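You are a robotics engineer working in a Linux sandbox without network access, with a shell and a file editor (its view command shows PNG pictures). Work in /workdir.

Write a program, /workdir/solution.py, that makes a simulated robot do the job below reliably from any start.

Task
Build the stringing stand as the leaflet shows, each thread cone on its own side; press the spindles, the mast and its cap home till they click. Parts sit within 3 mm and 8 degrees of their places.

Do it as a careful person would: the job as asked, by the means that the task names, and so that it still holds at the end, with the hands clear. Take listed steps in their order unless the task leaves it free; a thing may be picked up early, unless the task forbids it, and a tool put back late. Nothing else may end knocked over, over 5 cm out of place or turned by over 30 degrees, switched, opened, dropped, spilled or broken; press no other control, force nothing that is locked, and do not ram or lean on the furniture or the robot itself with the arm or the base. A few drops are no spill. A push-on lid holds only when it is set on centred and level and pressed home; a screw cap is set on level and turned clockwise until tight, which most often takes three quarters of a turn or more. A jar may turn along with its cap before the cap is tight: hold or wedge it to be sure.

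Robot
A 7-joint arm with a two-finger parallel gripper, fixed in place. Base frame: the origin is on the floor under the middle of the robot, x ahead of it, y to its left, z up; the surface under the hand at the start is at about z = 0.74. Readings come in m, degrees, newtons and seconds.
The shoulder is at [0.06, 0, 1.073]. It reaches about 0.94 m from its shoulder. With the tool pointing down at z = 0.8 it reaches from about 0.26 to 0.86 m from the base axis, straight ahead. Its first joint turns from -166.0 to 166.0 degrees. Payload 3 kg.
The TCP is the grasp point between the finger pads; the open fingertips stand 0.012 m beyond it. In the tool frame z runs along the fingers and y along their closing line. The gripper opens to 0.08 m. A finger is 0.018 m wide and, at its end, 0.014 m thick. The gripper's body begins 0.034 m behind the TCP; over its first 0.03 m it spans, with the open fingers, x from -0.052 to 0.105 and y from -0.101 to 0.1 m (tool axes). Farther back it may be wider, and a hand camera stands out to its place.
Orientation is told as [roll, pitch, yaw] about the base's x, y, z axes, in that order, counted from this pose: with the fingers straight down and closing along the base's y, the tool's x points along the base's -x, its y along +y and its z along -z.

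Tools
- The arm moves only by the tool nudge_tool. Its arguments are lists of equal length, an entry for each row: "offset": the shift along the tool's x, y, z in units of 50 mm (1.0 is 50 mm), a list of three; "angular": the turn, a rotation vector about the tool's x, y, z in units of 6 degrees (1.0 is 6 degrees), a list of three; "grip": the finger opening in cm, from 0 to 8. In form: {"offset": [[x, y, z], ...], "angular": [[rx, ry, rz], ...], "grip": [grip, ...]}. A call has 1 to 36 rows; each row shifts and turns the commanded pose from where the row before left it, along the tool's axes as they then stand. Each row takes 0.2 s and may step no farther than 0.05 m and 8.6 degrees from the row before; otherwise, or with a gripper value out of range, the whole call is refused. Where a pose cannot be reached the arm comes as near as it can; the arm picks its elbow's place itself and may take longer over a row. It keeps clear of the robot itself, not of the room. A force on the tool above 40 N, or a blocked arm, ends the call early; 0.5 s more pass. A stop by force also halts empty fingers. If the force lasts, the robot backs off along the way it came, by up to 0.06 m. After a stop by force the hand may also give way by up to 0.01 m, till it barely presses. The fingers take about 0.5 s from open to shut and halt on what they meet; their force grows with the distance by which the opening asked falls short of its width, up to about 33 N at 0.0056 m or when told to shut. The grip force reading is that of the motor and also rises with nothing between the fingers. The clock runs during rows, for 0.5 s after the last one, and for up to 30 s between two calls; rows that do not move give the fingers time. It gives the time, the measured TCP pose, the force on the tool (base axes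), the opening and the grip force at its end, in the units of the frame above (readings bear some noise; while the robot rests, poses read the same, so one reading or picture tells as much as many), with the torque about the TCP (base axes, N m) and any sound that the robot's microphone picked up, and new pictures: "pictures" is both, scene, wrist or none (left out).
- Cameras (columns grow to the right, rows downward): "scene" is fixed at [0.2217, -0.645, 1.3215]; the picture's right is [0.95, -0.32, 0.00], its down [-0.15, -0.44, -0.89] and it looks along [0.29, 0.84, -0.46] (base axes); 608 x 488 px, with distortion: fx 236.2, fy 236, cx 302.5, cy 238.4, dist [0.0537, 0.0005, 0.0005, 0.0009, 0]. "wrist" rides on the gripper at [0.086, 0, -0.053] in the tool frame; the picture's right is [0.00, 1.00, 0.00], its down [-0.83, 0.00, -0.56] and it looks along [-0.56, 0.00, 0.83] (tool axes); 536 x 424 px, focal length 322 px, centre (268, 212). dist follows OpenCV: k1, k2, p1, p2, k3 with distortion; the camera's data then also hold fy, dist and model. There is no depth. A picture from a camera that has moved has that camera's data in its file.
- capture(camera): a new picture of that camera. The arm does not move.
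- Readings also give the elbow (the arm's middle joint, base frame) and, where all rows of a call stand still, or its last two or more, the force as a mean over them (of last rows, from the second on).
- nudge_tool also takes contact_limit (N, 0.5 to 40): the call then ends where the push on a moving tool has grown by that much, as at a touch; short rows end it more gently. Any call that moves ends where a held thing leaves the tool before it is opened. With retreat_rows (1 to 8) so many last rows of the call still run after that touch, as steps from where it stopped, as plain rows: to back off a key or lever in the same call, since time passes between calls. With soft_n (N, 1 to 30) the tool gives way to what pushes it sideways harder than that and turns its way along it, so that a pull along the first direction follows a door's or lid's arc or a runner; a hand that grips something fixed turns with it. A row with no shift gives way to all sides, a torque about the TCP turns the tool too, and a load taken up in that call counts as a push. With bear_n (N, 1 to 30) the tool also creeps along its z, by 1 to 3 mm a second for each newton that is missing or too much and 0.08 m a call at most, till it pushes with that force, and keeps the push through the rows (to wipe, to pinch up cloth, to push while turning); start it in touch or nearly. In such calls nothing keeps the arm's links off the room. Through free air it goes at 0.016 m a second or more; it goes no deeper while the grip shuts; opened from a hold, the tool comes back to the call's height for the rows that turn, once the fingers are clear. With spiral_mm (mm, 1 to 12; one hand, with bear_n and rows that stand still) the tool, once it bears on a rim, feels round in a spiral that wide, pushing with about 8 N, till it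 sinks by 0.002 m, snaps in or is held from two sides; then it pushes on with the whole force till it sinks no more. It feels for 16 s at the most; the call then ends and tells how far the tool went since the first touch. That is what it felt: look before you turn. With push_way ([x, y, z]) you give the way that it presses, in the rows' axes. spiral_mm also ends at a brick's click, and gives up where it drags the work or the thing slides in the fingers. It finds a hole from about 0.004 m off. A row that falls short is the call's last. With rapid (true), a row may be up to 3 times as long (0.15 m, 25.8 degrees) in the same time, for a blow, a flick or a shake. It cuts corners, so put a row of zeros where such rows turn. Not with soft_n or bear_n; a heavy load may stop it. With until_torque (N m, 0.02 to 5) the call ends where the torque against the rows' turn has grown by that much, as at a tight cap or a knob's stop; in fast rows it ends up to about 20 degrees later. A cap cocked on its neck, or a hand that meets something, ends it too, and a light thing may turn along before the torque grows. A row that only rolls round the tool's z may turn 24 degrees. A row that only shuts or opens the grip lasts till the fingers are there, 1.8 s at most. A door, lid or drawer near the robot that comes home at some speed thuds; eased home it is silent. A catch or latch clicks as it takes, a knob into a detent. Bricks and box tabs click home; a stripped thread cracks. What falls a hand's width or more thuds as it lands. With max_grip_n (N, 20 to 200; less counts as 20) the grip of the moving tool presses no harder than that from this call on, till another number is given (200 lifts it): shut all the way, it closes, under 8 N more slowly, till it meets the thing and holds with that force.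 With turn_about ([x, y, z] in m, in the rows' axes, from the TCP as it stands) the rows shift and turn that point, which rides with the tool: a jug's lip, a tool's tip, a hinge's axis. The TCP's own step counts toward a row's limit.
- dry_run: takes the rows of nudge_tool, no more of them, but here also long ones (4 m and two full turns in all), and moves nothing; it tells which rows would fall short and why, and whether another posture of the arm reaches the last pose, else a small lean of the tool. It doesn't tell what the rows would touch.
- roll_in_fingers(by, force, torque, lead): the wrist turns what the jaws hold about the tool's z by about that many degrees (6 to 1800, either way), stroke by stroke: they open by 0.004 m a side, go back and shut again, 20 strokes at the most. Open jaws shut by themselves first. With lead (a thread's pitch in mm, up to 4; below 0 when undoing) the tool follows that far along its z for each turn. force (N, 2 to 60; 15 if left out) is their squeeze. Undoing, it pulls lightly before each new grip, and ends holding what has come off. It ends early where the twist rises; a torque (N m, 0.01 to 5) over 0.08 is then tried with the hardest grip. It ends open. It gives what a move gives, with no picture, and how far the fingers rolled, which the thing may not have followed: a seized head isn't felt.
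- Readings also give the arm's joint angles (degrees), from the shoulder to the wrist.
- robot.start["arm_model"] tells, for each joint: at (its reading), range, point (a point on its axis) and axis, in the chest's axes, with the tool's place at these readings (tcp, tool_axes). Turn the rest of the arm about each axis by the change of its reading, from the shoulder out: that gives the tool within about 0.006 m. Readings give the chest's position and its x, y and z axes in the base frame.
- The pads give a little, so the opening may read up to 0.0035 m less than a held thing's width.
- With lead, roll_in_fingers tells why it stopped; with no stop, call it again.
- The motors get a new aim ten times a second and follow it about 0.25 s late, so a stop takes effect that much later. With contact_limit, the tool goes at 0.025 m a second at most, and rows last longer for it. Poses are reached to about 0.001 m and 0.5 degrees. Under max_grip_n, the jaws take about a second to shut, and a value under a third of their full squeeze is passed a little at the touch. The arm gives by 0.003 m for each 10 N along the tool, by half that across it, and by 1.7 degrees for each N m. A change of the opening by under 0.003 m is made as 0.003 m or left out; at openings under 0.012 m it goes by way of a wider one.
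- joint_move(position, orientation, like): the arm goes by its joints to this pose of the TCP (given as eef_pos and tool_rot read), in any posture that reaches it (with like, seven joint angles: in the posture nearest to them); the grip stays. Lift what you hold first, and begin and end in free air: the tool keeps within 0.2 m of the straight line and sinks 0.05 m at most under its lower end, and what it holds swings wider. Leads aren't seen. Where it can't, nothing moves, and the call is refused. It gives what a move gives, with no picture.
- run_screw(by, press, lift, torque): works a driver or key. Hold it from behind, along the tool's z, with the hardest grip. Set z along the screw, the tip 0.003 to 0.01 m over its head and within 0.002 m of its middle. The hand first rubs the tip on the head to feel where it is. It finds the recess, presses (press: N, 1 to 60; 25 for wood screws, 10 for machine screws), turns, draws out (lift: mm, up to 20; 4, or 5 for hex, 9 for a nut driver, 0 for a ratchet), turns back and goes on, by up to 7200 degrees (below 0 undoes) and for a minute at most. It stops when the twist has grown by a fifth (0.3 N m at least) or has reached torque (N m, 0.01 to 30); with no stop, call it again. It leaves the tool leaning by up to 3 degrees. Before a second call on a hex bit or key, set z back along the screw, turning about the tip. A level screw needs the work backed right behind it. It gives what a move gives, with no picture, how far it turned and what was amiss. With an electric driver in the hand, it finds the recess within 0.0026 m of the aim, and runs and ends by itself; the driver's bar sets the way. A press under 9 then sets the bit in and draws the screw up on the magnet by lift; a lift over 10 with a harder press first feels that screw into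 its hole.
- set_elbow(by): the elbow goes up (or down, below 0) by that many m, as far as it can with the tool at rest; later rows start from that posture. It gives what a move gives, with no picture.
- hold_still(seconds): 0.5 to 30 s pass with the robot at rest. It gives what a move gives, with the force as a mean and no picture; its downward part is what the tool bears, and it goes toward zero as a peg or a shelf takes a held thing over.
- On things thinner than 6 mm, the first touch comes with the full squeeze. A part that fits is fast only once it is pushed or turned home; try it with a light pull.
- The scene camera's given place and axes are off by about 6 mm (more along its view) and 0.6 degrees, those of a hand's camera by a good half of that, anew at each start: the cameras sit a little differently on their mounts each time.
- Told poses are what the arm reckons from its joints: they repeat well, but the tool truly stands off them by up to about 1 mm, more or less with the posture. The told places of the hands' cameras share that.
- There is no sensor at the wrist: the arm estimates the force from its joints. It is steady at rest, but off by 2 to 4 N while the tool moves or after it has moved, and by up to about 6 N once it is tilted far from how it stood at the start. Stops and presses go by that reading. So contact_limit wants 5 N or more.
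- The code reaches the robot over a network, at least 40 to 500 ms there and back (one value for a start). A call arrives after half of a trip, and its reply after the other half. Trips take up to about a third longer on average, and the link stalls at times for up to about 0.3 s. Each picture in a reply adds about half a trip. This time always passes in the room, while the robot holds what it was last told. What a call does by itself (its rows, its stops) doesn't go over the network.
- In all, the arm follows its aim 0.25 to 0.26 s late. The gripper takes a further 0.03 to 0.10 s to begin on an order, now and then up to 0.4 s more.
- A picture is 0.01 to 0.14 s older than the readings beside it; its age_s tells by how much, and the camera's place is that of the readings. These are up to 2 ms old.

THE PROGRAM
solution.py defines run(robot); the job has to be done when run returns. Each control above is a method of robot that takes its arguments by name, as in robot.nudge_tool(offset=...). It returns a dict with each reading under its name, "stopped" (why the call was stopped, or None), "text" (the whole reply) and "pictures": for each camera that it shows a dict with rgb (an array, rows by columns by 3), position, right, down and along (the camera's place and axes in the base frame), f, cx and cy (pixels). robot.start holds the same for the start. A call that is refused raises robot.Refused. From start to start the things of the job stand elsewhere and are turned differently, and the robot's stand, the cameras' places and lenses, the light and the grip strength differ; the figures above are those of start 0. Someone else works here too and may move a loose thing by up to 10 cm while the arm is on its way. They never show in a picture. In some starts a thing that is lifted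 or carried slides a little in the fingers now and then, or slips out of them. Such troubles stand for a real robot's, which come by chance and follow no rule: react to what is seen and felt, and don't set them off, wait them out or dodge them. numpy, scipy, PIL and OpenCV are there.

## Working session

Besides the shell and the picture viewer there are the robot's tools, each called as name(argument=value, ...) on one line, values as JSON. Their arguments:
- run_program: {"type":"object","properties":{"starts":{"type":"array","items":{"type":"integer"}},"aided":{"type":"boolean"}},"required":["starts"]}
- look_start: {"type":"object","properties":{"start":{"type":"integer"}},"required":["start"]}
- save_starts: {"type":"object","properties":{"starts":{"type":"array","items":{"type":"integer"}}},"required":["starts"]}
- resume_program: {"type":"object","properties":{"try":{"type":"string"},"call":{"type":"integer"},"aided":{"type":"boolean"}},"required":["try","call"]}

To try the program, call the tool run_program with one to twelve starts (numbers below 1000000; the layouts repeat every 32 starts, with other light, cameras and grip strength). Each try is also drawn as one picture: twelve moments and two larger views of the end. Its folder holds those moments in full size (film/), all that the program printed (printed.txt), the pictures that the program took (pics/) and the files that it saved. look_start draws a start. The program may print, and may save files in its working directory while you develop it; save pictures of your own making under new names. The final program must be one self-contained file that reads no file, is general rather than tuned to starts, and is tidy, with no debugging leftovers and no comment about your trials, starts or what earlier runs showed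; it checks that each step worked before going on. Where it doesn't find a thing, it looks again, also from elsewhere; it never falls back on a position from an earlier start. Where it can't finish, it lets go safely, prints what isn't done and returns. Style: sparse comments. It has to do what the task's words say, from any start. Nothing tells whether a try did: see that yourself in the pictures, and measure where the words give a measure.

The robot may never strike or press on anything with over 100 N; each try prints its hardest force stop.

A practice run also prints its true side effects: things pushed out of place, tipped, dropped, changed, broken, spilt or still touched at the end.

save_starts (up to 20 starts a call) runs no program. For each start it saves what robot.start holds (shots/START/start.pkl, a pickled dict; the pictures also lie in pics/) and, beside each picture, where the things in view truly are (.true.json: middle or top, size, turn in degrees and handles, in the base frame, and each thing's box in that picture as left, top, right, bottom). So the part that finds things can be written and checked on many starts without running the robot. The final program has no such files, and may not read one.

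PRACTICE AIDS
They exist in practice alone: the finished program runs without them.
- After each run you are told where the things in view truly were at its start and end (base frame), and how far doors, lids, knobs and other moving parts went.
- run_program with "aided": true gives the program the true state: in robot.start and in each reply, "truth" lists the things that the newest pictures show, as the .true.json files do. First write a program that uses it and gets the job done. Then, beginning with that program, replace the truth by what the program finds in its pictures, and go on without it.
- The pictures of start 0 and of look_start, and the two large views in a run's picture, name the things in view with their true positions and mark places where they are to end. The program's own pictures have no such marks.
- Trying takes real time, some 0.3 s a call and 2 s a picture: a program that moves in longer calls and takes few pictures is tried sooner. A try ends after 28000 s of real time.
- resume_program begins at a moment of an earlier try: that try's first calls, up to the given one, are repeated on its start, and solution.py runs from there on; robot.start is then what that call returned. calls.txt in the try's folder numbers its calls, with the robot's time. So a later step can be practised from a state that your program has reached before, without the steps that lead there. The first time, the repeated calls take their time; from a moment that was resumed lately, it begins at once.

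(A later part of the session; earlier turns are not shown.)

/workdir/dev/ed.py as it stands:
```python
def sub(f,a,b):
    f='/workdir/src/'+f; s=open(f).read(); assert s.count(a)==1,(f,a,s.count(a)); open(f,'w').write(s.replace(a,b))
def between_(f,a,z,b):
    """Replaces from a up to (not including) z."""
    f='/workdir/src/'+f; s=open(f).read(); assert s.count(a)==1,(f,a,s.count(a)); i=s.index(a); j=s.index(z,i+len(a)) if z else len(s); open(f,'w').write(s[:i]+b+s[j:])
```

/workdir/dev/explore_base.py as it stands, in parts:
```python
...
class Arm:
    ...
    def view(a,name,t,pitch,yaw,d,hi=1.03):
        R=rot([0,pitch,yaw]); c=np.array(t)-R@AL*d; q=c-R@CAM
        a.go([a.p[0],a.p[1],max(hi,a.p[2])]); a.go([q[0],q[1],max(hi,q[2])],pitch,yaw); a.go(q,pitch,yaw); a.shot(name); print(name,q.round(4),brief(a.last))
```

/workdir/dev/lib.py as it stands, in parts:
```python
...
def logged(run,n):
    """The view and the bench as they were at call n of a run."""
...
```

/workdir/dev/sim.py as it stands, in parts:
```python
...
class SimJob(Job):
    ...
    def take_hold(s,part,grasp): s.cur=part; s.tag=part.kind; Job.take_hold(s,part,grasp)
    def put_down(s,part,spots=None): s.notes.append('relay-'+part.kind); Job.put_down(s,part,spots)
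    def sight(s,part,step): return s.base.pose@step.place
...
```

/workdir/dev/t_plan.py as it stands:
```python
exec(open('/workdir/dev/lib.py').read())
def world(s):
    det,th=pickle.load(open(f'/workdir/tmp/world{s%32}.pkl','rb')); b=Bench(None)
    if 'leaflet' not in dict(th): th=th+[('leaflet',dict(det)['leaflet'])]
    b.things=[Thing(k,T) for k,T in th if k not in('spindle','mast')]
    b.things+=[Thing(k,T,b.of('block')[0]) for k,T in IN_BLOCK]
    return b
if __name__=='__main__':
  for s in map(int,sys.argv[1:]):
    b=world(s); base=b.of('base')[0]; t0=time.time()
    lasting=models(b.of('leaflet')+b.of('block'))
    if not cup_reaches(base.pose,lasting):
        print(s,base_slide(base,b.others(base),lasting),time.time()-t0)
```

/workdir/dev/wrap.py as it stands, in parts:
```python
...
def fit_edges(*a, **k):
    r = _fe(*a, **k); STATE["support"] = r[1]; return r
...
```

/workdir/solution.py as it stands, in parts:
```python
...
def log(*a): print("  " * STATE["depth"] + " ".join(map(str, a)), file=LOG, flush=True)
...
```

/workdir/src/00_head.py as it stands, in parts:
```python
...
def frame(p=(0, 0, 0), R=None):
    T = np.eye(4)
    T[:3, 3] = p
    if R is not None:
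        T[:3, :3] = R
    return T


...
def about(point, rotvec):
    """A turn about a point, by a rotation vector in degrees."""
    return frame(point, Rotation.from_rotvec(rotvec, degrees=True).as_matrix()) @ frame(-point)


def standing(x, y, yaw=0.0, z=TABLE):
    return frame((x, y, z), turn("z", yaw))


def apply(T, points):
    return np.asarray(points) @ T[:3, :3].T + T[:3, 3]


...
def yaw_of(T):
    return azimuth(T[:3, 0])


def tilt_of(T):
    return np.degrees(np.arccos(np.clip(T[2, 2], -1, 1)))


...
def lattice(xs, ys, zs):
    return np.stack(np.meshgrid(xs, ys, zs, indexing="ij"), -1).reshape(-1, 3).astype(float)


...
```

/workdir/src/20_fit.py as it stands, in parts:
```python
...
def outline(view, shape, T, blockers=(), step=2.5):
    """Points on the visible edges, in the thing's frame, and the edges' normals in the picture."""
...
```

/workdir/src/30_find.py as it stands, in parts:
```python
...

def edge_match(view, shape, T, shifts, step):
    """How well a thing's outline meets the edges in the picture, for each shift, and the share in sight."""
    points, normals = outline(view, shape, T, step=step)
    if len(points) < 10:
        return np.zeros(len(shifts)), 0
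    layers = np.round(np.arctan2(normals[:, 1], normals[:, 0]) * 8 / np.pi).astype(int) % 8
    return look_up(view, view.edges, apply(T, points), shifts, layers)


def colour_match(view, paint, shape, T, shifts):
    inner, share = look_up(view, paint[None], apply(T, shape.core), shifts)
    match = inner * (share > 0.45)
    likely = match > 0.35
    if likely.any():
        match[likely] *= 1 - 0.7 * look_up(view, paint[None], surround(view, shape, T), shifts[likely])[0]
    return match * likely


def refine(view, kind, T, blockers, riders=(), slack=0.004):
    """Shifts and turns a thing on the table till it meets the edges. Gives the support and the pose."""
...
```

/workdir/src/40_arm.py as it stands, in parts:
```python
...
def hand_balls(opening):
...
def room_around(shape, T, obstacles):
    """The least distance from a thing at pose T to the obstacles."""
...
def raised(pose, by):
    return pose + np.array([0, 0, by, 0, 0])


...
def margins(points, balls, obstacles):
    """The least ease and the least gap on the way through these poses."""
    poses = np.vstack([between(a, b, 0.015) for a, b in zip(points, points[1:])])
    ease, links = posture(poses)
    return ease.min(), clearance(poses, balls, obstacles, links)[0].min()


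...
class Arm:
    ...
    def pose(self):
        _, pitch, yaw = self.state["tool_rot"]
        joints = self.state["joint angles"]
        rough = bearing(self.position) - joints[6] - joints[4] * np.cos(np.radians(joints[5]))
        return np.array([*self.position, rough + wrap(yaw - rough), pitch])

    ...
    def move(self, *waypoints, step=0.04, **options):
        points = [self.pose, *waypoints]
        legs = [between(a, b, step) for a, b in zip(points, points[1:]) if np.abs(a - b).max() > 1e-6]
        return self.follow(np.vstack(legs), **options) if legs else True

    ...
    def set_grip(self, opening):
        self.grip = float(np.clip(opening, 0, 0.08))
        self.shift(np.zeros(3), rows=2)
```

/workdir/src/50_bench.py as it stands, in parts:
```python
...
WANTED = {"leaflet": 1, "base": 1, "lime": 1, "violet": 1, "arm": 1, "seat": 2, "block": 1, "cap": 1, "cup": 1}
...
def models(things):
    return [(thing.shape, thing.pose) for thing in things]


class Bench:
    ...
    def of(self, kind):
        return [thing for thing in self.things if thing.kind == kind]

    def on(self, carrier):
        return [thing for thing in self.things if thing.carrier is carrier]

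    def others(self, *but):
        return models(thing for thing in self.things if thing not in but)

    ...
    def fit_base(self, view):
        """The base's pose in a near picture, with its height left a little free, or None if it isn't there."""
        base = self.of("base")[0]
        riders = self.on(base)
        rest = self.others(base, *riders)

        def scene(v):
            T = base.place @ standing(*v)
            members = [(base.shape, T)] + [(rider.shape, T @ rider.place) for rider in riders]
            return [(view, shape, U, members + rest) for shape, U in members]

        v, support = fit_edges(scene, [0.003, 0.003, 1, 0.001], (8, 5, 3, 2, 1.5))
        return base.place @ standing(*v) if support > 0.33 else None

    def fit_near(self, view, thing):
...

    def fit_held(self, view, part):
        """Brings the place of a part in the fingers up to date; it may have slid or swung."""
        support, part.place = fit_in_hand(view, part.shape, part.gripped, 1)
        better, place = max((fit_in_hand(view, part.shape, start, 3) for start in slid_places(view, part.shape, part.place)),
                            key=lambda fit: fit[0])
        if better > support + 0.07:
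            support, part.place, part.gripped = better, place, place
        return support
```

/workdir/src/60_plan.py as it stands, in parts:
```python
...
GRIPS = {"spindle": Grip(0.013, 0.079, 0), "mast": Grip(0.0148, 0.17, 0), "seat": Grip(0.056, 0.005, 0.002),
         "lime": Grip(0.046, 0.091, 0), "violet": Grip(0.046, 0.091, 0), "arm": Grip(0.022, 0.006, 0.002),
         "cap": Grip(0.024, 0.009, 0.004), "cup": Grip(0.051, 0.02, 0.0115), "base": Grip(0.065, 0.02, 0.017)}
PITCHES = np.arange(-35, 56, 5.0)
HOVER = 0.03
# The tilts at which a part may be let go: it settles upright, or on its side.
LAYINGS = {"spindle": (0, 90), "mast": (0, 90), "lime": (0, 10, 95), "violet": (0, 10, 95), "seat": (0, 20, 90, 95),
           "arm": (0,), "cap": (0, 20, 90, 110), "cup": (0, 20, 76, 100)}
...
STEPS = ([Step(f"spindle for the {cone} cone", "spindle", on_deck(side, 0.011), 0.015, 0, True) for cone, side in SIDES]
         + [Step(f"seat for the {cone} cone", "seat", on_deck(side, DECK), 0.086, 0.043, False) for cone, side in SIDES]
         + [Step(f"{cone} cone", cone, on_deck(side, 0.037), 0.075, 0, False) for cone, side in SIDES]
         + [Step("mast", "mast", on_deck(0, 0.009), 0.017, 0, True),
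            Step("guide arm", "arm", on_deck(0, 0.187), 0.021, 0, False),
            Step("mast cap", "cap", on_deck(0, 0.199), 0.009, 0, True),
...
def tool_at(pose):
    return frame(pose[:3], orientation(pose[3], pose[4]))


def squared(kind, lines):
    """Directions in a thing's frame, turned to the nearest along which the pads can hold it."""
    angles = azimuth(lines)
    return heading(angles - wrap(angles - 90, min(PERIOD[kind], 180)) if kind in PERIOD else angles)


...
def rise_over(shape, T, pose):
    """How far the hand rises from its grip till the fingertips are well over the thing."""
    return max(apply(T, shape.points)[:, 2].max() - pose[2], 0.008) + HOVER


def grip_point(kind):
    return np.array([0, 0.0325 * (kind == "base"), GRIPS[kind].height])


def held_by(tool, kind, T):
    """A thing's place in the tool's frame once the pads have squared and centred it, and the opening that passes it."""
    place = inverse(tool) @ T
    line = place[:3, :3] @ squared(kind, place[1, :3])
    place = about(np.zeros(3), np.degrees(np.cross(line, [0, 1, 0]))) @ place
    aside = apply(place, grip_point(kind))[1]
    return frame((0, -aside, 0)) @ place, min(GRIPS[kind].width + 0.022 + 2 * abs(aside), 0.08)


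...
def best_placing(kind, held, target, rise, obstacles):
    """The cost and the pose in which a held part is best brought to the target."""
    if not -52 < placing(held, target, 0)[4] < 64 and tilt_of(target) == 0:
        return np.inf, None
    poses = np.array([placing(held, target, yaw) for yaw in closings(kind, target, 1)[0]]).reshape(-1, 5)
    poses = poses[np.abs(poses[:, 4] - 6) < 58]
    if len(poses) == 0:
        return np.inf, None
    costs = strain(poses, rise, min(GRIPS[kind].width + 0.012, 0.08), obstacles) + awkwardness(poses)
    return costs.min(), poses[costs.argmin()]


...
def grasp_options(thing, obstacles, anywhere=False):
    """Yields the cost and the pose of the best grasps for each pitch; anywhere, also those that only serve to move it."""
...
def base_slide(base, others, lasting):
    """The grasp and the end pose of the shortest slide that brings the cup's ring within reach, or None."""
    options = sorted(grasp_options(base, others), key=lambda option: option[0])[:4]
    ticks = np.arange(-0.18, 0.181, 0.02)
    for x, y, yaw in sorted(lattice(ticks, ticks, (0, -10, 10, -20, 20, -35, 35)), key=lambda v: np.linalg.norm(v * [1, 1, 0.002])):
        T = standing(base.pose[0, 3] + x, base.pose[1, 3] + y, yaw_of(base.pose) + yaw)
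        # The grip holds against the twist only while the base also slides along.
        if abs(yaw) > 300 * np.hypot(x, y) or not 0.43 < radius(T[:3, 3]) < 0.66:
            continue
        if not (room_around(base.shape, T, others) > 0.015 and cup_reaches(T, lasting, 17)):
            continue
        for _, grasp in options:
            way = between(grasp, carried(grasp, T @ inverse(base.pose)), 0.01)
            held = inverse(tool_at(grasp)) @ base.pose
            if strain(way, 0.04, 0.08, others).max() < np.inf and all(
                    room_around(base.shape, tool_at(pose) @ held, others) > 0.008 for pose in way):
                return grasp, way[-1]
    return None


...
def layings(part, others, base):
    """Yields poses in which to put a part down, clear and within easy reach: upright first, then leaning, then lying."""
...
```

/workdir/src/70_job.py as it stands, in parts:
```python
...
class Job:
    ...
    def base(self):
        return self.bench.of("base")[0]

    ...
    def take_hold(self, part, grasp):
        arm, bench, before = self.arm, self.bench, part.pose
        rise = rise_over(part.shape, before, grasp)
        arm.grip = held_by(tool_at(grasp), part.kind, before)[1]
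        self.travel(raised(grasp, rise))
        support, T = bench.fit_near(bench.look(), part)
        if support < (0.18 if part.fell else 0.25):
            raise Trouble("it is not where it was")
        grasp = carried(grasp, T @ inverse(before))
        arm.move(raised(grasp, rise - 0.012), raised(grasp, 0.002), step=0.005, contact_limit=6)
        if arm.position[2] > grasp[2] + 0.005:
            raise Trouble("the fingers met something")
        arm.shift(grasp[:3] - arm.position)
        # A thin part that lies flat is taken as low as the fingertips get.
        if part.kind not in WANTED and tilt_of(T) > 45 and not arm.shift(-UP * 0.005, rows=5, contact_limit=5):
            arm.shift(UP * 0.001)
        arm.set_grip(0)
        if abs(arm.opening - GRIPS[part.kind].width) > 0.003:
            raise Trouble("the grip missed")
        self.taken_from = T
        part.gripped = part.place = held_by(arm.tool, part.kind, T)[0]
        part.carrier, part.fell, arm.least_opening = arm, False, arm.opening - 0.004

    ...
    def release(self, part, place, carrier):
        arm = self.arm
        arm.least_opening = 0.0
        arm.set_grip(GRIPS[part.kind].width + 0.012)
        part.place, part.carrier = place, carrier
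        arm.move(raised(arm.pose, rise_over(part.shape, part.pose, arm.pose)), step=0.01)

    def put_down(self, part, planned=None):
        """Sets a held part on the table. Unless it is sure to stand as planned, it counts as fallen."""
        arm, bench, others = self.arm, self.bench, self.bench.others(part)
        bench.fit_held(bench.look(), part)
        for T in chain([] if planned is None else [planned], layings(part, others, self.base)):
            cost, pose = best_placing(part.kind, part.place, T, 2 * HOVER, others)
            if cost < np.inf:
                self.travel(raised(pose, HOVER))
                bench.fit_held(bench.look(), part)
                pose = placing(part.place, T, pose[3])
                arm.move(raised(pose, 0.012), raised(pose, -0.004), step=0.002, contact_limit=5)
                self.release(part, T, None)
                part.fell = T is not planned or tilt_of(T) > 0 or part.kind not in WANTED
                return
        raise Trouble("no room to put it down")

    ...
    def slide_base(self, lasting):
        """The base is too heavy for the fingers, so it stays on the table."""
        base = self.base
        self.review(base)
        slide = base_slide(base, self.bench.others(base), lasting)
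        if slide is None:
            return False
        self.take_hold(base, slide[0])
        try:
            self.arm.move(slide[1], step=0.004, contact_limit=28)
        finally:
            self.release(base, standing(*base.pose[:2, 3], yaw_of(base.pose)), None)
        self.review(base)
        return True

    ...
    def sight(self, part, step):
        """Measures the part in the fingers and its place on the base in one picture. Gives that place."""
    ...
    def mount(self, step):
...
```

```bash
cd /workdir && export OMP_NUM_THREADS=1 && cp -r src tmp/src_023b && sed -i "s/def put_down(s,part,spots=None): s.notes.append('relay-'+part.kind); Job.put_down(s,part,spots)/def put_down(s,part,T=None): s.notes.append('relay-'+part.kind+('' if T is None else '@%.0f'%tilt_of(T))); Job.put_down(s,part,T)\n    def retrace(s,part): return True/" dev/sim.py && (timeout 550 python3 dev/sim.py $(seq 0 2 31) > tmp/simA.txt 2>&1 & timeout 550 python3 dev/sim.py $(seq 1 2 31) > tmp/simB.txt 2>&1; wait); cat tmp/simA.txt tmp/simB.txt | sort -n; grep -n "slide_base" -A25 runs/023_start118/log.txt | cut -c1-220 | head -90
```

```text
                                    ~~~^^^^^^^^^^^^^^^^^^^^^^^^^^^^^^^^^^^^^^^^^^^^^^^^^^^^^^^^^^^^^^^^^^^
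                        ~~~~~~~~~~^^^^^^
                        ~~~~~~~~~~~~^^^^^^^^^^^^^^^^^
                  ~~~~~~~~~^~~~~~~~~~~~
        ~~~~^^^
    for offset, lift in grip_offsets(thing, anywhere):
    if part.carrier is None and not any(grasp_options(part, lasting + stand_at(base.pose, STEPS[:index]))):
    j,t=play(s); print(s,f'{t:.0f}s',*j.notes,flush=True)
    j.mount(st)
    lifts = [0] + [0.0015] * thing.fell + [0.006] * (thing.fell and anywhere and thing.kind in ("cap", "cup"))
    part = self.held or self.fetch(step)
    self.make_room(step)
    ~~~~~~~^^^^
    ~~~~~~~~~~~~~~^^^^^^
  File "/workdir/dev/sim.py", line 42, in play
  File "/workdir/dev/sim.py", line 50, in <module>
  File "/workdir/src/60_plan.py", line 128, in grip_offsets
  File "/workdir/src/60_plan.py", line 138, in grasp_options
  File "/workdir/src/70_job.py", line 266, in make_room
  File "/workdir/src/70_job.py", line 284, in fetch
  File "/workdir/src/70_job.py", line 381, in mount
0 30s [cup p-25 g12 e1.26]
Traceback (most recent call last):
TypeError: can't multiply sequence by non-int of type 'numpy.bool'
1 32s [cup p50 g12 e2.08]
2 28s [cup p-15 g9 e0.47]
3 28s [cup p-20 g11 e0.50]
4 23s [cup p-15 g9 e0.43]
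5 24s [cup p-25 g12 e0.86]
6 22s relay-arm@0 [cup p-20 g12 e0.43]
8 23s [cup p-20 g11 e0.45]
10 27s [cup p-25 g12 e0.55]
12 28s [cup p50 g12 e0.53]
14 26s [cup p50 g12 e2.13]
16 25s [cup p-25 g12 e0.71]
18 21s [cup p50 g12 e0.60]
20 27s [cup p-25 g12 e0.49]
22 30s FAIL guide arm: the hand can't get at it slid 12cm -10
24 25s [cup p-20 g11 e0.52]
26 30s [cup p-15 g9 e0.57]
28 27s [cup p50 g12 e2.19]
30 30s [cup p-25 g12 e0.53]
34:        > slide_base 
35-          > review base[0.4378 -0.0576 0.7400 y-81.7 t0.0]
36-            > travel (0.4752 -0.0633 1.1300 y-8.7 p15.0)
37-              #15 t70.2 x24 [0.4763, -0.0629, 1.13] [0.1, 15.2, -8.7] F[0.6, -1.0, 0.1] w0.08 j3=-12.9 j5=-2.6 
38-          > take_hold base[0.4376 -0.0573 0.7400 y-81.6 t0.0] (0.4697 -0.0526 0.7715 y-81.6 p20.0)
39-            > travel (0.4697 -0.0526 0.8075 y-81.6 p20.0)
40-              #17 t76.0 x13 [0.4696, -0.0541, 0.8578] [-0.1, 19.9, -81.6] F[0.0, -0.4, 0.8] w0.08 j3=-12.6 j5=32.7 
41-              #18 t79.1 x12 [0.4699, -0.0525, 0.807] [-0.1, 19.8, -81.6] F[-1.3, -0.9, 1.0] w0.08 j3=-12.6 j5=42.2 
42-            fit_near view19 base[0.4376 -0.0573 0.7400 y-81.6 t0.0] -> (0.5802 [0.4382 -0.0573 0.7400 y-81.7 t0.0]) s0.58
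43-            #20 t82.1 x8 [0.4702, -0.0521, 0.7741] [0.3, 20.1, -81.4] F[-0.1, -0.4, 1.3] w0.08 j3=-9.9 j5=48.5 
44-            #21 t83.0 x1 [0.4709, -0.0527, 0.7717] [0.3, 20.1, -81.4] F[-0.2, 0.7, 1.6] w0.08 j3=-9.8 j5=48.8 
45-            #22 t84.3 x2 [0.4702, -0.0526, 0.7715] [0.1, 20.1, -81.5] F[-0.3, 1.1, 1.6] w0.065 j3=-9.9 j5=48.5 
46-          #23 t87.6 x35 [0.4791, -0.0876, 0.7697] [-0.1, 20.9, -84.6] F[-2.8, -0.8, 1.0] w0.065 j3=-11.9 j5=47.8 stopped in row 14: the force on the tool passed its limit at 40 N (the readings are from a
47-          > release base[0.4466 -0.0902 0.7383 y-84.7 t0.8] [0.4466 -0.0902 0.7400 y-84.7 t0.0] None
48-            #24 t89.3 x2 [0.479, -0.0876, 0.7698] [0.0, 20.9, -84.6] F[-0.4, 0.1, 0.7] w0.077 j3=-11.9 j5=47.9 
49-            #25 t90.8 x4 [0.4793, -0.0868, 0.8056] [0.0, 20.9, -84.7] F[0.2, -1.0, -1.0] w0.077 j3=-14.3 j5=42.4 
50-          > review base[0.4466 -0.0902 0.7400 y-84.7 t0.0]
51-            > travel (0.4690 -0.0954 1.1300 y-13.1 p15.0)
52-              #26 t94.8 x15 [0.4698, -0.0962, 1.13] [0.2, 15.3, -13.1] F[0.4, 0.3, -0.3] w0.077 j3=-15.8 j5=-3.2 
53-        < True
54:        > slide_base 
55-          > review base[0.4459 -0.0883 0.7400 y-84.7 t0.0]
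56-            > travel (0.4694 -0.0937 1.1300 y-12.9 p15.0)
57-              #28 t96.9 x1 [0.4694, -0.0937, 1.1303] [-0.1, 14.8, -13.1] F[0.7, -1.7, 0.4] w0.077 j3=-15.5 j5=-3.5 
58-          > take_hold base[0.4454 -0.0847 0.7400 y-84.7 t0.0] (0.4778 -0.0817 0.7715 y-84.7 p20.0)
59-            > travel (0.4778 -0.0817 0.8075 y-84.7 p20.0)
60-              #30 t101.6 x12 [0.4774, -0.0817, 0.8573] [-0.1, 20.0, -84.5] F[-1.1, -1.3, 1.2] w0.08 j3=-15.1 j5=33.1 
61-              #31 t104.5 x11 [0.4774, -0.081, 0.8075] [-0.2, 20.0, -84.9] F[0.3, 0.2, 2.6] w0.08 j3=-12.5 j5=41.2 
62-            fit_near view32 base[0.4454 -0.0847 0.7400 y-84.7 t0.0] -> (0.5843 [0.4461 -0.0843 0.7400 y-84.8 t0.0]) s0.58
63-            #33 t107.6 x8 [0.4789, -0.0817, 0.7737] [-0.1, 20.0, -85.0] F[-0.5, -0.8, 0.6] w0.08 j3=-11.9 j5=47.4 
64-            #34 t108.5 x1 [0.4791, -0.0812, 0.7719] [-0.1, 19.9, -84.9] F[0.0, 0.1, 0.5] w0.08 j3=-11.7 j5=47.6 
65-            #35 t109.8 x2 [0.4783, -0.0812, 0.7718] [0.1, 20.3, -84.7] F[-0.2, -1.0, 1.2] w0.065 j3=-11.5 j5=48.1 
66-          #36 t112.2 x19 [0.4849, -0.0996, 0.7699] [-0.1, 20.1, -87.3] F[1.2, -3.9, 0.0] w0.065 j3=-12.5 j5=47.9 stopped in row 9: the force on the tool changed by as much as was asked; the commanded pos
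67-          > release base[0.4524 -0.1014 0.7382 y-87.3 t0.3] [0.4524 -0.1014 0.7400 y-87.3 t0.0] None
68-            #37 t114.3 x2 [0.4849, -0.0996, 0.7699] [0.0, 20.1, -87.2] F[-0.8, 0.0, 0.0] w0.0768 j3=-12.4 j5=48.0 
69-            #38 t115.8 x4 [0.4839, -0.0969, 0.8059] [-0.2, 20.3, -87.3] F[-0.4, -1.4, -2.0] w0.0768 j3=-14.9 j5=42.5 
70-          > review base[0.4524 -0.1014 0.7400 y-87.3 t0.0]
71-            > travel (0.4666 -0.1051 1.1300 y-14.5 p15.0)
72-              #39 t119.8 x15 [0.4665, -0.1048, 1.1307] [0.2, 14.8, -14.1] F[-0.9, -0.6, -1.2] w0.0768 j3=-16.7 j5=-3.6 
73-        < True
74:        > slide_base 
75-          > review base[0.4513 -0.0966 0.7400 y-87.3 t0.0]
76-            > travel (0.4677 -0.1007 1.1300 y-13.9 p15.0)
77-              #41 t122.1 x1 [0.4687, -0.1015, 1.1294] [-0.3, 15.2, -14.0] F[-0.3, -1.1, 0.1] w0.0768 j3=-16.3 j5=-3.7 
78-          > take_hold base[0.4516 -0.0966 0.7400 y-87.3 t0.0] (0.4841 -0.0951 0.7715 y-87.3 p20.0)
79-            > travel (0.4841 -0.0951 0.8075 y-87.3 p20.0)
80-              #43 t127.9 x13 [0.483, -0.095, 0.8569] [0.1, 20.3, -87.5] F[0.0, -1.1, 0.5] w0.0798 j3=-16.1 j5=34.5 
81-              #44 t130.8 x11 [0.4843, -0.0947, 0.8078] [-0.2, 19.9, -87.5] F[0.5, -0.8, 0.6] w0.0798 j3=-13.5 j5=41.5 
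82-            fit_near view45 base[0.4516 -0.0966 0.7400 y-87.3 t0.0] -> (0.5728 [0.4519 -0.0962 0.7400 y-87.3 t0.0]) s0.57
83-            #46 t133.8 x8 [0.4846, -0.0943, 0.7741] [-0.3, 19.9, -87.5] F[0.1, -1.5, 0.7] w0.0798 j3=-11.1 j5=46.6 
84-            #47 t134.7 x1 [0.484, -0.0949, 0.7715] [-0.2, 19.9, -87.3] F[0.0, -1.1, 0.4] w0.0798 j3=-12.6 j5=47.8 
85-            #48 t136.0 x2 [0.4847, -0.0952, 0.7716] [-0.2, 19.9, -87.1] F[0.0, -1.4, 0.5] w0.065 j3=-12.5 j5=47.7 
86-          #49 t139.8 x30 [0.487, -0.1383, 0.7701] [0.0, 19.9, -91.4] F[-0.3, -6.3, 0.8] w0.065 j3=-14.6 j5=47.8 stopped in row 15: the force on the tool changed by as much as was asked; the commanded po
87-          > release base[0.4546 -0.1368 0.7384 y-91.6 t0.2] [0.4546 -0.1368 0.7400 y-91.6 t0.0] None
88-            #50 t141.5 x2 [0.4871, -0.1383, 0.7702] [0.0, 20.0, -91.4] F[-0.6, 0.1, 0.7] w0.077 j3=-14.6 j5=47.9 
89-            #51 t143.0 x4 [0.4869, -0.1358, 0.8078] [0.0, 19.9, -92.0] F[-0.6, -0.7, -1.7] w0.077 j3=-17.1 j5=42.8 
90-          > review base[0.4546 -0.1368 0.7400 y-91.6 t0.0]
91-            > travel (0.4568 -0.1376 1.1300 y-19.1 p15.0)
92-              #52 t147.0 x15 [0.4549, -0.1372, 1.1304] [0.3, 14.8, -19.2] F[1.4, -0.8, -0.8] w0.077 j3=-18.9 j5=-4.1 
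93-        < True
94-        > review arm[0.5589 -0.1867 0.7400 y89.2 t0.0]
95-          > travel (0.5027 -0.1657 1.1300 y-20.5 p15.0)
96-            #54 t149.5 x2 [0.5035, -0.166, 1.1298] [-0.1, 15.1, -20.1] F[-1.0, 0.1, 0.5] w0.077 j3=-20.8 j5=-2.0 
97-        > relay arm[0.5600 -0.1879 0.7400 y89.2 t0.0]
98-          > pick arm[0.5600 -0.1879 0.7400 y89.2 t0.0] (0.5832 -0.2482 0.7569 y-90.8 p25.0)
99-            > take_hold arm[0.5600 -0.1879 0.7400 y89.2 t0.0] (0.5832 -0.2482 0.7569 y-90.8 p25.0)
```

```bash
cd /workdir && export OMP_NUM_THREADS=1 && python3 - <<'E'
exec(open('dev/ed.py').read())
sub('70_job.py','part.fell = T is not planned or tilt_of(T) > 0 or part.kind not in WANTED','part.fell = bool(T is not planned or tilt_of(T) > 0 or part.kind not in WANTED)')
E
cat > /tmp/t22.py <<'E'
exec(open('/workdir/dev/sim.py').read().split("if __name__")[0])
b=world(22); j=SimJob(b)
for t in b.things: print(t.kind, np.round(t.pose[:3,3],3), round(yaw_of(t.pose)))
for st in STEPS[:7]: j.mount(st)
print(j.notes)
for t in b.things: print(t.kind, np.round(t.pose[:3,3],3), round(yaw_of(t.pose)))
arm=b.of('arm')[0]
o=list(grasp_options(arm,b.others(arm))); print(len(o), sorted(o,key=lambda x:x[0])[:3])
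o=list(grasp_options(arm,b.others(arm),True)); print(len(o), sorted(o,key=lambda x:x[0])[:3])
print(len(list(layings(arm,b.others(arm),j.base))))
E
python3 /tmp/t22.py
```

```text
Traceback (most recent call last):
  File "/tmp/t22.py", line 1, in <module>
    exec(open('/workdir/dev/sim.py').read().split("if __name__")[0])
    ~~~~^^^^^^^^^^^^^^^^^^^^^^^^^^^^^^^^^^^^^^^^^^^^^^^^^^^^^^^^^^^^
  File "<string>", line 2
    exec(open('/workdir/dev/t_plan.py').read().split("
                                                     ^
SyntaxError: unterminated string literal (detected at line 2)
```

```bash
cd /workdir && export OMP_NUM_THREADS=1 && sed -i "1s/.*/exec(open('\/workdir\/dev\/sim.py').read().rsplit('if __name__',1)[0])/" /tmp/t22.py && python3 /tmp/t22.py
```

```text
base [ 0.438 -0.057  0.74 ] -82
seat [0.59  0.162 0.74 ] 124
lime [0.622 0.039 0.74 ] 66
seat [0.407 0.147 0.74 ] 141
violet [0.785 0.221 0.74 ] 111
arm [ 0.56  -0.187  0.74 ] -91
cup [0.686 0.263 0.74 ] -77
cap [ 0.619 -0.351  0.74 ] -142
block [ 0.672 -0.153  0.74 ] -76
leaflet [ 0.833 -0.099  0.74 ] -84
spindle [ 0.659 -0.1    0.753] -76
spindle [ 0.672 -0.153  0.753] -76
mast [ 0.685 -0.206  0.751] -76
[]
base [ 0.458 -0.177  0.74 ] -92
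seat [ 0.48  -0.108  0.766] -92
lime [ 0.48  -0.108  0.777] -92
seat [ 0.476 -0.248  0.766] -92
violet [ 0.476 -0.248  0.777] -92
arm [ 0.56  -0.187  0.74 ] -91
cup [0.686 0.263 0.74 ] -77
cap [ 0.619 -0.351  0.74 ] -142
block [ 0.672 -0.153  0.74 ] -76
leaflet [ 0.833 -0.099  0.74 ] -84
spindle [ 0.48  -0.108  0.751] -92
spindle [ 0.476 -0.248  0.751] -92
mast [ 0.478 -0.178  0.749] -92
0 []
0 []
38
```

```bash
cd /workdir && export OMP_NUM_THREADS=1 && python3 - <<'E'
exec(open('dev/ed.py').read())
sub('60_plan.py','HOVER = 0.03\n','HOVER = 0.03\nSPARE = 0.012\n')
sub('60_plan.py','''    line = place[:3, :3] @ squared(kind, place[1, :3])
    place = about(np.zeros(3), np.degrees(np.cross(line, [0, 1, 0]))) @ place
    aside = apply(place, grip_point(kind))[1]
    return frame((0, -aside, 0)) @ place, min(GRIPS[kind].width + 0.022 + 2 * abs(aside), 0.08)''','''    skew = np.cross(place[:3, :3] @ squared(kind, place[1, :3]), [0, 1, 0])
    place = about(np.zeros(3), np.degrees(skew)) @ place
    aside = apply(place, grip_point(kind))[1]
    return frame((0, -aside, 0)) @ place, min(GRIPS[kind].width + SPARE + 2 * abs(aside) + 0.02 * np.linalg.norm(skew), 0.08)''')
sub('60_plan.py','min(GRIPS[kind].width + 0.012, 0.08), obstacles)','min(GRIPS[kind].width + SPARE, 0.08), obstacles)')
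sub('70_job.py','arm.set_grip(GRIPS[part.kind].width + 0.012)','arm.set_grip(GRIPS[part.kind].width + SPARE)')
sub('70_job.py','''        rise = rise_over(part.shape, before, grasp)
        arm.grip = held_by(tool_at(grasp), part.kind, before)[1]
''','''        rise, opening = rise_over(part.shape, before, grasp), held_by(tool_at(grasp), part.kind, before)[1]
        gap = margins([raised(grasp, rise), grasp], hand_balls(opening), bench.others(part))[1]
        arm.grip = min(opening + np.clip(2 * gap - SPARE, 0, 0.01), 0.08)
''')
sub('60_plan.py','''    for x, y, yaw in sorted(lattice(ticks, ticks, (0, -10, 10, -20, 20, -35, 35)), key=lambda v: np.linalg.norm(v * [1, 1, 0.002])):
''','''    changes = sorted(lattice(ticks, ticks, (0, -10, 10, -20, 20, -35, 35)), key=lambda v: np.linalg.norm(v * [1, 1, 0.002]))
    for room, (x, y, yaw) in product((0.03, 0.015), changes):
''')
sub('60_plan.py','room_around(base.shape, T, others) > 0.015 and','room_around(base.shape, T, others) > room and')
sub('70_job.py','''            self.arm.move(slide[1], step=0.004, contact_limit=28)
''','''            # A slight upward pull keeps the hand from pressing the base onto the table.
            self.arm.move(raised(self.arm.pose, 0.003), raised(slide[1], 0.003), step=0.004, contact_limit=28)
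''')
sub('50_bench.py','''        v, support = fit_edges(scene, [0.003, 0.003, 1, 0.001], (8, 5, 3, 2, 1.5))
        return base.place @ standing(*v) if support > 0.33 else None
''','''        v, support = fit_edges(scene, [0.003, 0.003, 1, 0.001], (8, 5, 3, 2, 1.5))
        return base.place @ standing(*v) if support > 0.33 else None
''')
E
python3 dev/ov.py 022_start86:61 022_start70:259; grep -n "#6[01] \|view61" -B3 -A3 runs/022_start86/log.txt | cut -c1-200 | head -30; grep -n "view259" -B12 -A8 runs/022_start70/log.txt | cut -c1-200 | head -50
```

```text
105-        fit_base view58 -> [0.4559 -0.1057 0.7399 y-90.4 t0.0] s0.35
106-      < [0.4764 -0.0358 0.7510 y-90.4 t0.0]
107-      #59 t185.8 x5 [0.4769, -0.0359, 0.8559] [0.0, 14.4, 12.6] F[0.3, 0.8, -0.7] w0.0122 j3=-2.1 j5=-5.5 
108:      #60 t186.8 x1 [0.4762, -0.0356, 0.8494] [0.1, 14.5, 12.6] F[0.6, -0.4, -2.1] w0.0122 j3=-2.1 j5=-5.5 
109-    > insert spindle[0.4762 -0.0356 0.7701 y-125.9 t0.2] spindle for the lime cone
110-      > sight spindle[0.4762 -0.0356 0.7701 y-125.9 t0.2] spindle for the lime cone
111:        fit_held view61 spindle[0.4762 -0.0356 0.7701 y-125.9 t0.2] -> 0.6837 s0.62
112:        fit_base view61 -> None s0.29
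113-        !! Trouble sight the base is not where it was
114-  > recover the base is not where it was
115-    #62 t190.3 x6 [0.4761, -0.036, 0.9006] [0.0, 14.4, 12.6] F[2.1, 0.5, -1.2] w0.0122 j3=-2.0 j5=-5.1 
486-      #252 t501.8 x1 [0.5495, 0.4208, 0.9689] [-0.3, 15.2, 131.0] F[-0.3, 0.8, -2.3] w0.0217 j3=0.6 j5=-18.7 
487-    > insert arm[0.5493 0.4210 0.9532 y131.1 t0.1] guide arm
488-      > sight arm[0.5493 0.4210 0.9532 y131.1 t0.1] guide arm
489-        fit_held view253 arm[0.5493 0.4210 0.9532 y131.1 t0.1] -> 0.6657 s0.60
490-        fit_base view253 -> [0.5337 0.4097 0.7384 y-48.9 t0.0] s0.41
491-      < [0.5487 0.4229 0.9270 y-48.9 t0.0]
492-      #254 t504.4 x1 [0.5491, 0.4224, 0.9673] [-0.3, 15.2, 131.0] F[0.4, 0.9, -2.3] w0.0217 j3=0.6 j5=-18.7 
493-      #255 t505.3 x1 [0.5482, 0.4231, 0.9675] [-0.3, 15.2, 131.0] F[0.6, 1.2, -2.1] w0.0217 j3=0.7 j5=-18.7 
494-      #256 t506.1 x1 [0.5499, 0.4232, 0.9658] [-0.3, 15.2, 131.0] F[0.3, 1.0, -1.8] w0.0217 j3=0.6 j5=-18.7 
495-      #257 t507.8 x6 [0.5488, 0.423, 0.9645] [-0.2, 15.2, 131.0] F[-0.1, 1.4, -0.6] w0.0217 j3=-1.7 j5=-17.7 stopped in row 5: the force on the tool changed by as much as was asked; the commanded 
496-      #258 t509.1 x3 [0.5491, 0.4226, 0.9691] [-0.2, 15.2, 131.0] F[0.5, 1.0, -2.6] w0.0217 j3=-1.6 j5=-17.6 
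497-      > sight arm[0.5488 0.4227 0.9534 y131.1 t0.2] guide arm
498:        fit_held view259 arm[0.5488 0.4227 0.9534 y131.1 t0.2] -> 0.6638 s0.60
499:        fit_base view259 -> None s0.33
500-        !! Trouble sight the base is not where it was
501-  > recover the base is not where it was
502-    #260 t512.6 x6 [0.5494, 0.4219, 1.0186] [-0.2, 15.2, 131.0] F[2.1, -0.5, -1.6] w0.0217 j3=-1.0 j5=-16.9 
503-  > mount guide arm
504-    > review base[0.5337 0.4097 0.7400 y-48.9 t0.0]
505-      > travel (0.4883 0.3705 1.1300 y40.9 p15.0)
506-        #261 t516.2 x13 [0.4891, 0.3708, 1.1299] [0.1, 15.2, 41.0] F[0.2, 1.6, -0.9] w0.0217 j3=-7.0 j5=1.2 
507-      locate (view262) base ([0.0000 0.0000 0.0000 y0.0 t0.0]) [0.5337 0.4097 0.7535] -> None s0.58
```

View /workdir/tmp/a.png

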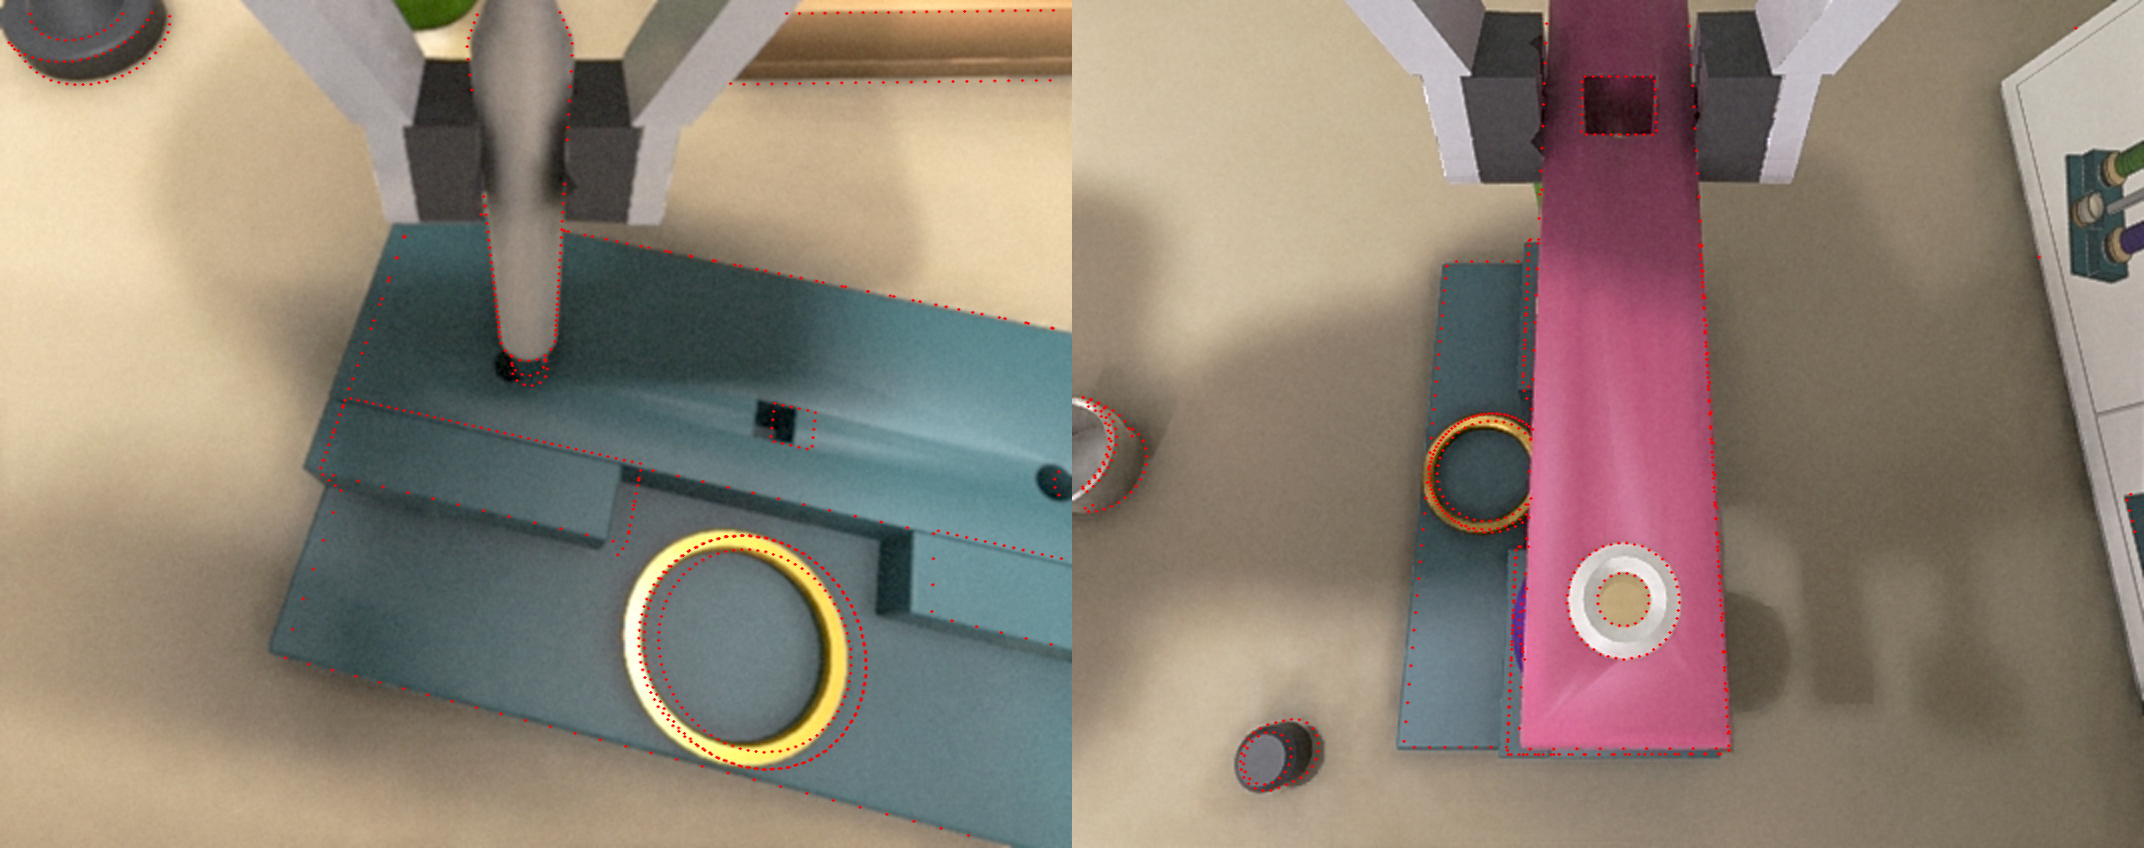

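```bash
cd /workdir && export OMP_NUM_THREADS=1 && grep -h "fit_base" runs/02[0-3]_start*/log.txt | sed 's/.* s//' | sort -n | awk '{a[NR]=$1} END{print NR; for(i=1;i<=25;i++) printf "%s ",a[i]; print ""; print a[int(NR/2)]}'; python3 - <<'E'
exec(open('dev/ed.py').read())
between_('50_bench.py','''        v, support = fit_edges(scene, [0.003, 0.003, 1, 0.001], (8, 5, 3, 2, 1.5))''','''    def fit_held''','''        near = [*best_shift(view, base.shape, base.place, models(riders) + rest)[:2] @ base.place[:2, :2], 0, 0]
        fits = [fit_edges(scene, [0.003, 0.003, 1, 0.001], (8, 5, 3, 2, 1.5)),
                fit_edges(scene, [0.006, 0.006, 1, 0.001], (5, 3, 2, 1.5), near)]
        v, support = fits[fits[1][1] > fits[0][1] + 0.03]
        return base.place @ standing(*v) if support > 0.3 else None

    def fit_near(self, view, thing):
        """Where a near picture shows a thing, within some millimetres of its known place."""
        others = self.others(thing)
        starts = [thing.pose, frame(best_shift(view, thing.shape, thing.pose, others)) @ thing.pose]
        return max((refine(view, thing.kind, T, others, slack=0.002) for T in starts), key=lambda fit: fit[0])

''')
sub('30_find.py','''def edge_match(view, shape, T, shifts, step):
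    """How well a thing's outline meets the edges in the picture, for each shift, and the share in sight."""
    points, normals = outline(view, shape, T, step=step)''','''def edge_match(view, shape, T, shifts, step, blockers=()):
    """How well a thing's outline meets the edges in the picture, for each shift, and the share in sight."""
    points, normals = outline(view, shape, T, blockers, step)''')
sub('30_find.py','''def colour_match(''','''def best_shift(view, shape, T, blockers):
    """The shift of up to a centimetre at which a thing's outline meets the edges best."""
    ticks = np.linspace(-0.01, 0.01, 21)
    shifts = lattice(ticks, ticks, 0)
    return shifts[edge_match(view, shape, T, shifts, 4, blockers)[0].argmax()]


def colour_match(''')
E
cat > dev/t_base.py <<'E'
exec(open('/workdir/dev/lib.py').read())
import re
_fe=fit_edges; L=[]
def fit_edges(*a,**k):
    r=_fe(*a,**k); L.append(r); return r
rng=np.random.default_rng(0)
for run in sys.argv[1:]:
  for f in sorted(glob.glob(f'/workdir/runs/{run}/log.txt')):
    for n,old in re.findall(r'fit_base view(\d+) .* s([\d.]+)',open(f).read()):
        if float(old)>.42 and rng.random()>.08: continue
        v,b=logged(f.rsplit('/',1)[0],int(n)); L.clear(); T=b.fit_base(v); base=b.of('base')[0]
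        s=f"{f.split('/')[-2]}:{n} {b.on(b.arm)[0].kind} old {old} "+' '.join(f"{x[1]:.2f}{np.round(x[0]*[1e3,1e3,1,1e3],1)}" for x in L)
        P=base.place; w=[]
        for k in range(3):
            d=rng.normal(size=2); d*=rng.uniform(.015,.06)/np.linalg.norm(d); base.place=frame((*d,0))@P; L.clear(); b.fit_base(v); w.append(max(x[1] for x in L))
        print(s,np.round(w,2),flush=True)
E
python3 dev/t_base.py '022_start*' 2>&1 | cut -c1-200 | tail -70
```

```text
575
0.29 0.33 0.35 0.38 0.40 0.40 0.41 0.41 0.41 0.41 0.42 0.42 0.42 0.42 0.42 0.42 0.42 0.43 0.43 0.44 0.44 0.44 0.44 0.44 0.45 
0.60
022_start64:51 spindle old 0.68 0.68[-0.1  0.4  0.1  0.8] 0.68[-0.1  0.4  0.1  0.8] [0.21 0.2  0.68]
022_start64:86 seat old 0.54 0.54[0.  0.4 0.  0.2] 0.54[0.  0.4 0.  0.2] [0.12 0.15 0.08]
022_start64:252 cup old 0.38 0.38[-0.1 -0.1  0.2  0.8] 0.38[-0.1 -0.   0.2  0.8] [0.12 0.15 0.11]
022_start65:92 seat old 0.54 0.54[ 0.5 -0.7 -0.  -0.7] 0.54[ 0.5 -0.7 -0.  -0.7] [0.13 0.42 0.31]
022_start65:259 cup old 0.42 0.42[ 0.1 -0.2 -0.3  0.8] 0.43[ 0.1 -0.2 -0.3  0.8] [0.07 0.11 0.08]
022_start66:84 seat old 0.71 0.71[ 0.1  0.3  0.  -0.3] 0.71[ 0.1  0.3  0.  -0.3] [0.12 0.17 0.26]
022_start66:166 mast old 0.58 0.58[ 0.4 -0.3 -0.1  0.1] 0.58[ 0.4 -0.3 -0.1  0.1] [0.27 0.12 0.26]
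022_start66:194 arm old 0.78 0.78[ 0.3 -0.1 -0.1 -0.2] 0.78[ 0.3 -0.1 -0.1 -0.2] [0.11 0.11 0.53]
022_start68:182 mast old 0.65 0.65[-0.2  0.2 -0.2  0.5] 0.65[-0.2  0.2 -0.2  0.5] [0.08 0.19 0.12]
022_start69:52 spindle old 0.60 0.60[-0.3 -0.2 -0.  -0.5] 0.60[-0.3 -0.2 -0.  -0.5] [0.24 0.12 0.17]
022_start70:102 spindle old 0.62 0.61[ 0.1 -0.2 -0.   0.3] 0.61[ 0.1 -0.2 -0.   0.3] [0.09 0.13 0.13]
022_start70:111 spindle old 0.63 0.63[ 0.2 -0.   0.  -0. ] 0.63[ 0.2 -0.   0.  -0. ] [0.22 0.18 0.06]
022_start70:160 seat old 0.59 0.59[0.1 0.  0.  0.4] 0.59[0.1 0.  0.  0.4] [0.09 0.09 0.1 ]
022_start70:253 arm old 0.41 0.40[-2.   0.3  0.1 -1.6] 0.52[-1.7 -3.   0.2 -2. ] [0.06 0.08 0.07]
022_start70:259 arm old 0.33 0.36[-1.5  0.8  0.  -1.6] 0.46[ 0.3 -2.9  0.2 -1.5] [0.22 0.06 0.09]
022_start70:351 cap old 0.54 0.54[ 0.3  0.1 -0.  -0.1] 0.54[ 0.3  0.1 -0.  -0.1] [0.27 0.07 0.22]
022_start70:432 cap old 0.53 0.53[ 0.  -0.1  0.  -0.1] 0.53[ 0.  -0.1  0.  -0.1] [0.09 0.14 0.19]
022_start70:442 cap old 0.55 0.55[ 0.1 -0.1  0.  -0.1] 0.55[ 0.1 -0.1  0.  -0.1] [0.13 0.06 0.08]
022_start70:569 cap old 0.56 0.56[ 0.   0.2  0.  -0.3] 0.56[ 0.   0.2  0.  -0.3] [0.09 0.1  0.1 ]
022_start71:52 spindle old 0.67 0.67[ 0.4  0.1 -0.  -0.5] 0.67[ 0.4  0.1 -0.  -0.5] [0.19 0.1  0.2 ]
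022_start71:181 mast old 0.59 0.59[ 0.1  0.3 -0.1  0. ] 0.59[ 0.1  0.3 -0.1  0. ] [0.1  0.17 0.07]
022_start71:263 cup old 0.42 0.42[ 0.  -0.2  0.2 -0.7] 0.42[ 0.  -0.2  0.2 -0.7] [0.24 0.13 0.15]
022_start72:190 arm old 0.73 0.73[ 0.6 -0.1  0.1 -0.1] 0.73[ 0.6 -0.1  0.1 -0.1] [0.12 0.07 0.09]
022_start72:241 cup old 0.40 0.40[0.2 0.1 0.2 0.3] 0.40[0.2 0.1 0.2 0.3] [0.13 0.1  0.13]
022_start86:58 spindle old 0.35 0.35[-4.2 -0.2 -0.1 -0.1] 0.70[-8.6 -0.2 -0.1  0.1] [0.16 0.07 0.09]
022_start86:61 spindle old 0.29 0.29[-0.6 -0.1  0.  -0.2] 0.67[-4.6 -0.1  0.   0. ] [0.13 0.67 0.11]
022_start86:144 seat old 0.62 0.62[-1.1 -0.2  0.   0.3] 0.62[-1.1 -0.2  0.   0.3] [0.62 0.07 0.08]
022_start95:149 lime old 0.53 0.53[ 0. -0. -0. -1.] 0.53[ 0. -0. -0. -1.] [0.52 0.46 0.19]
```

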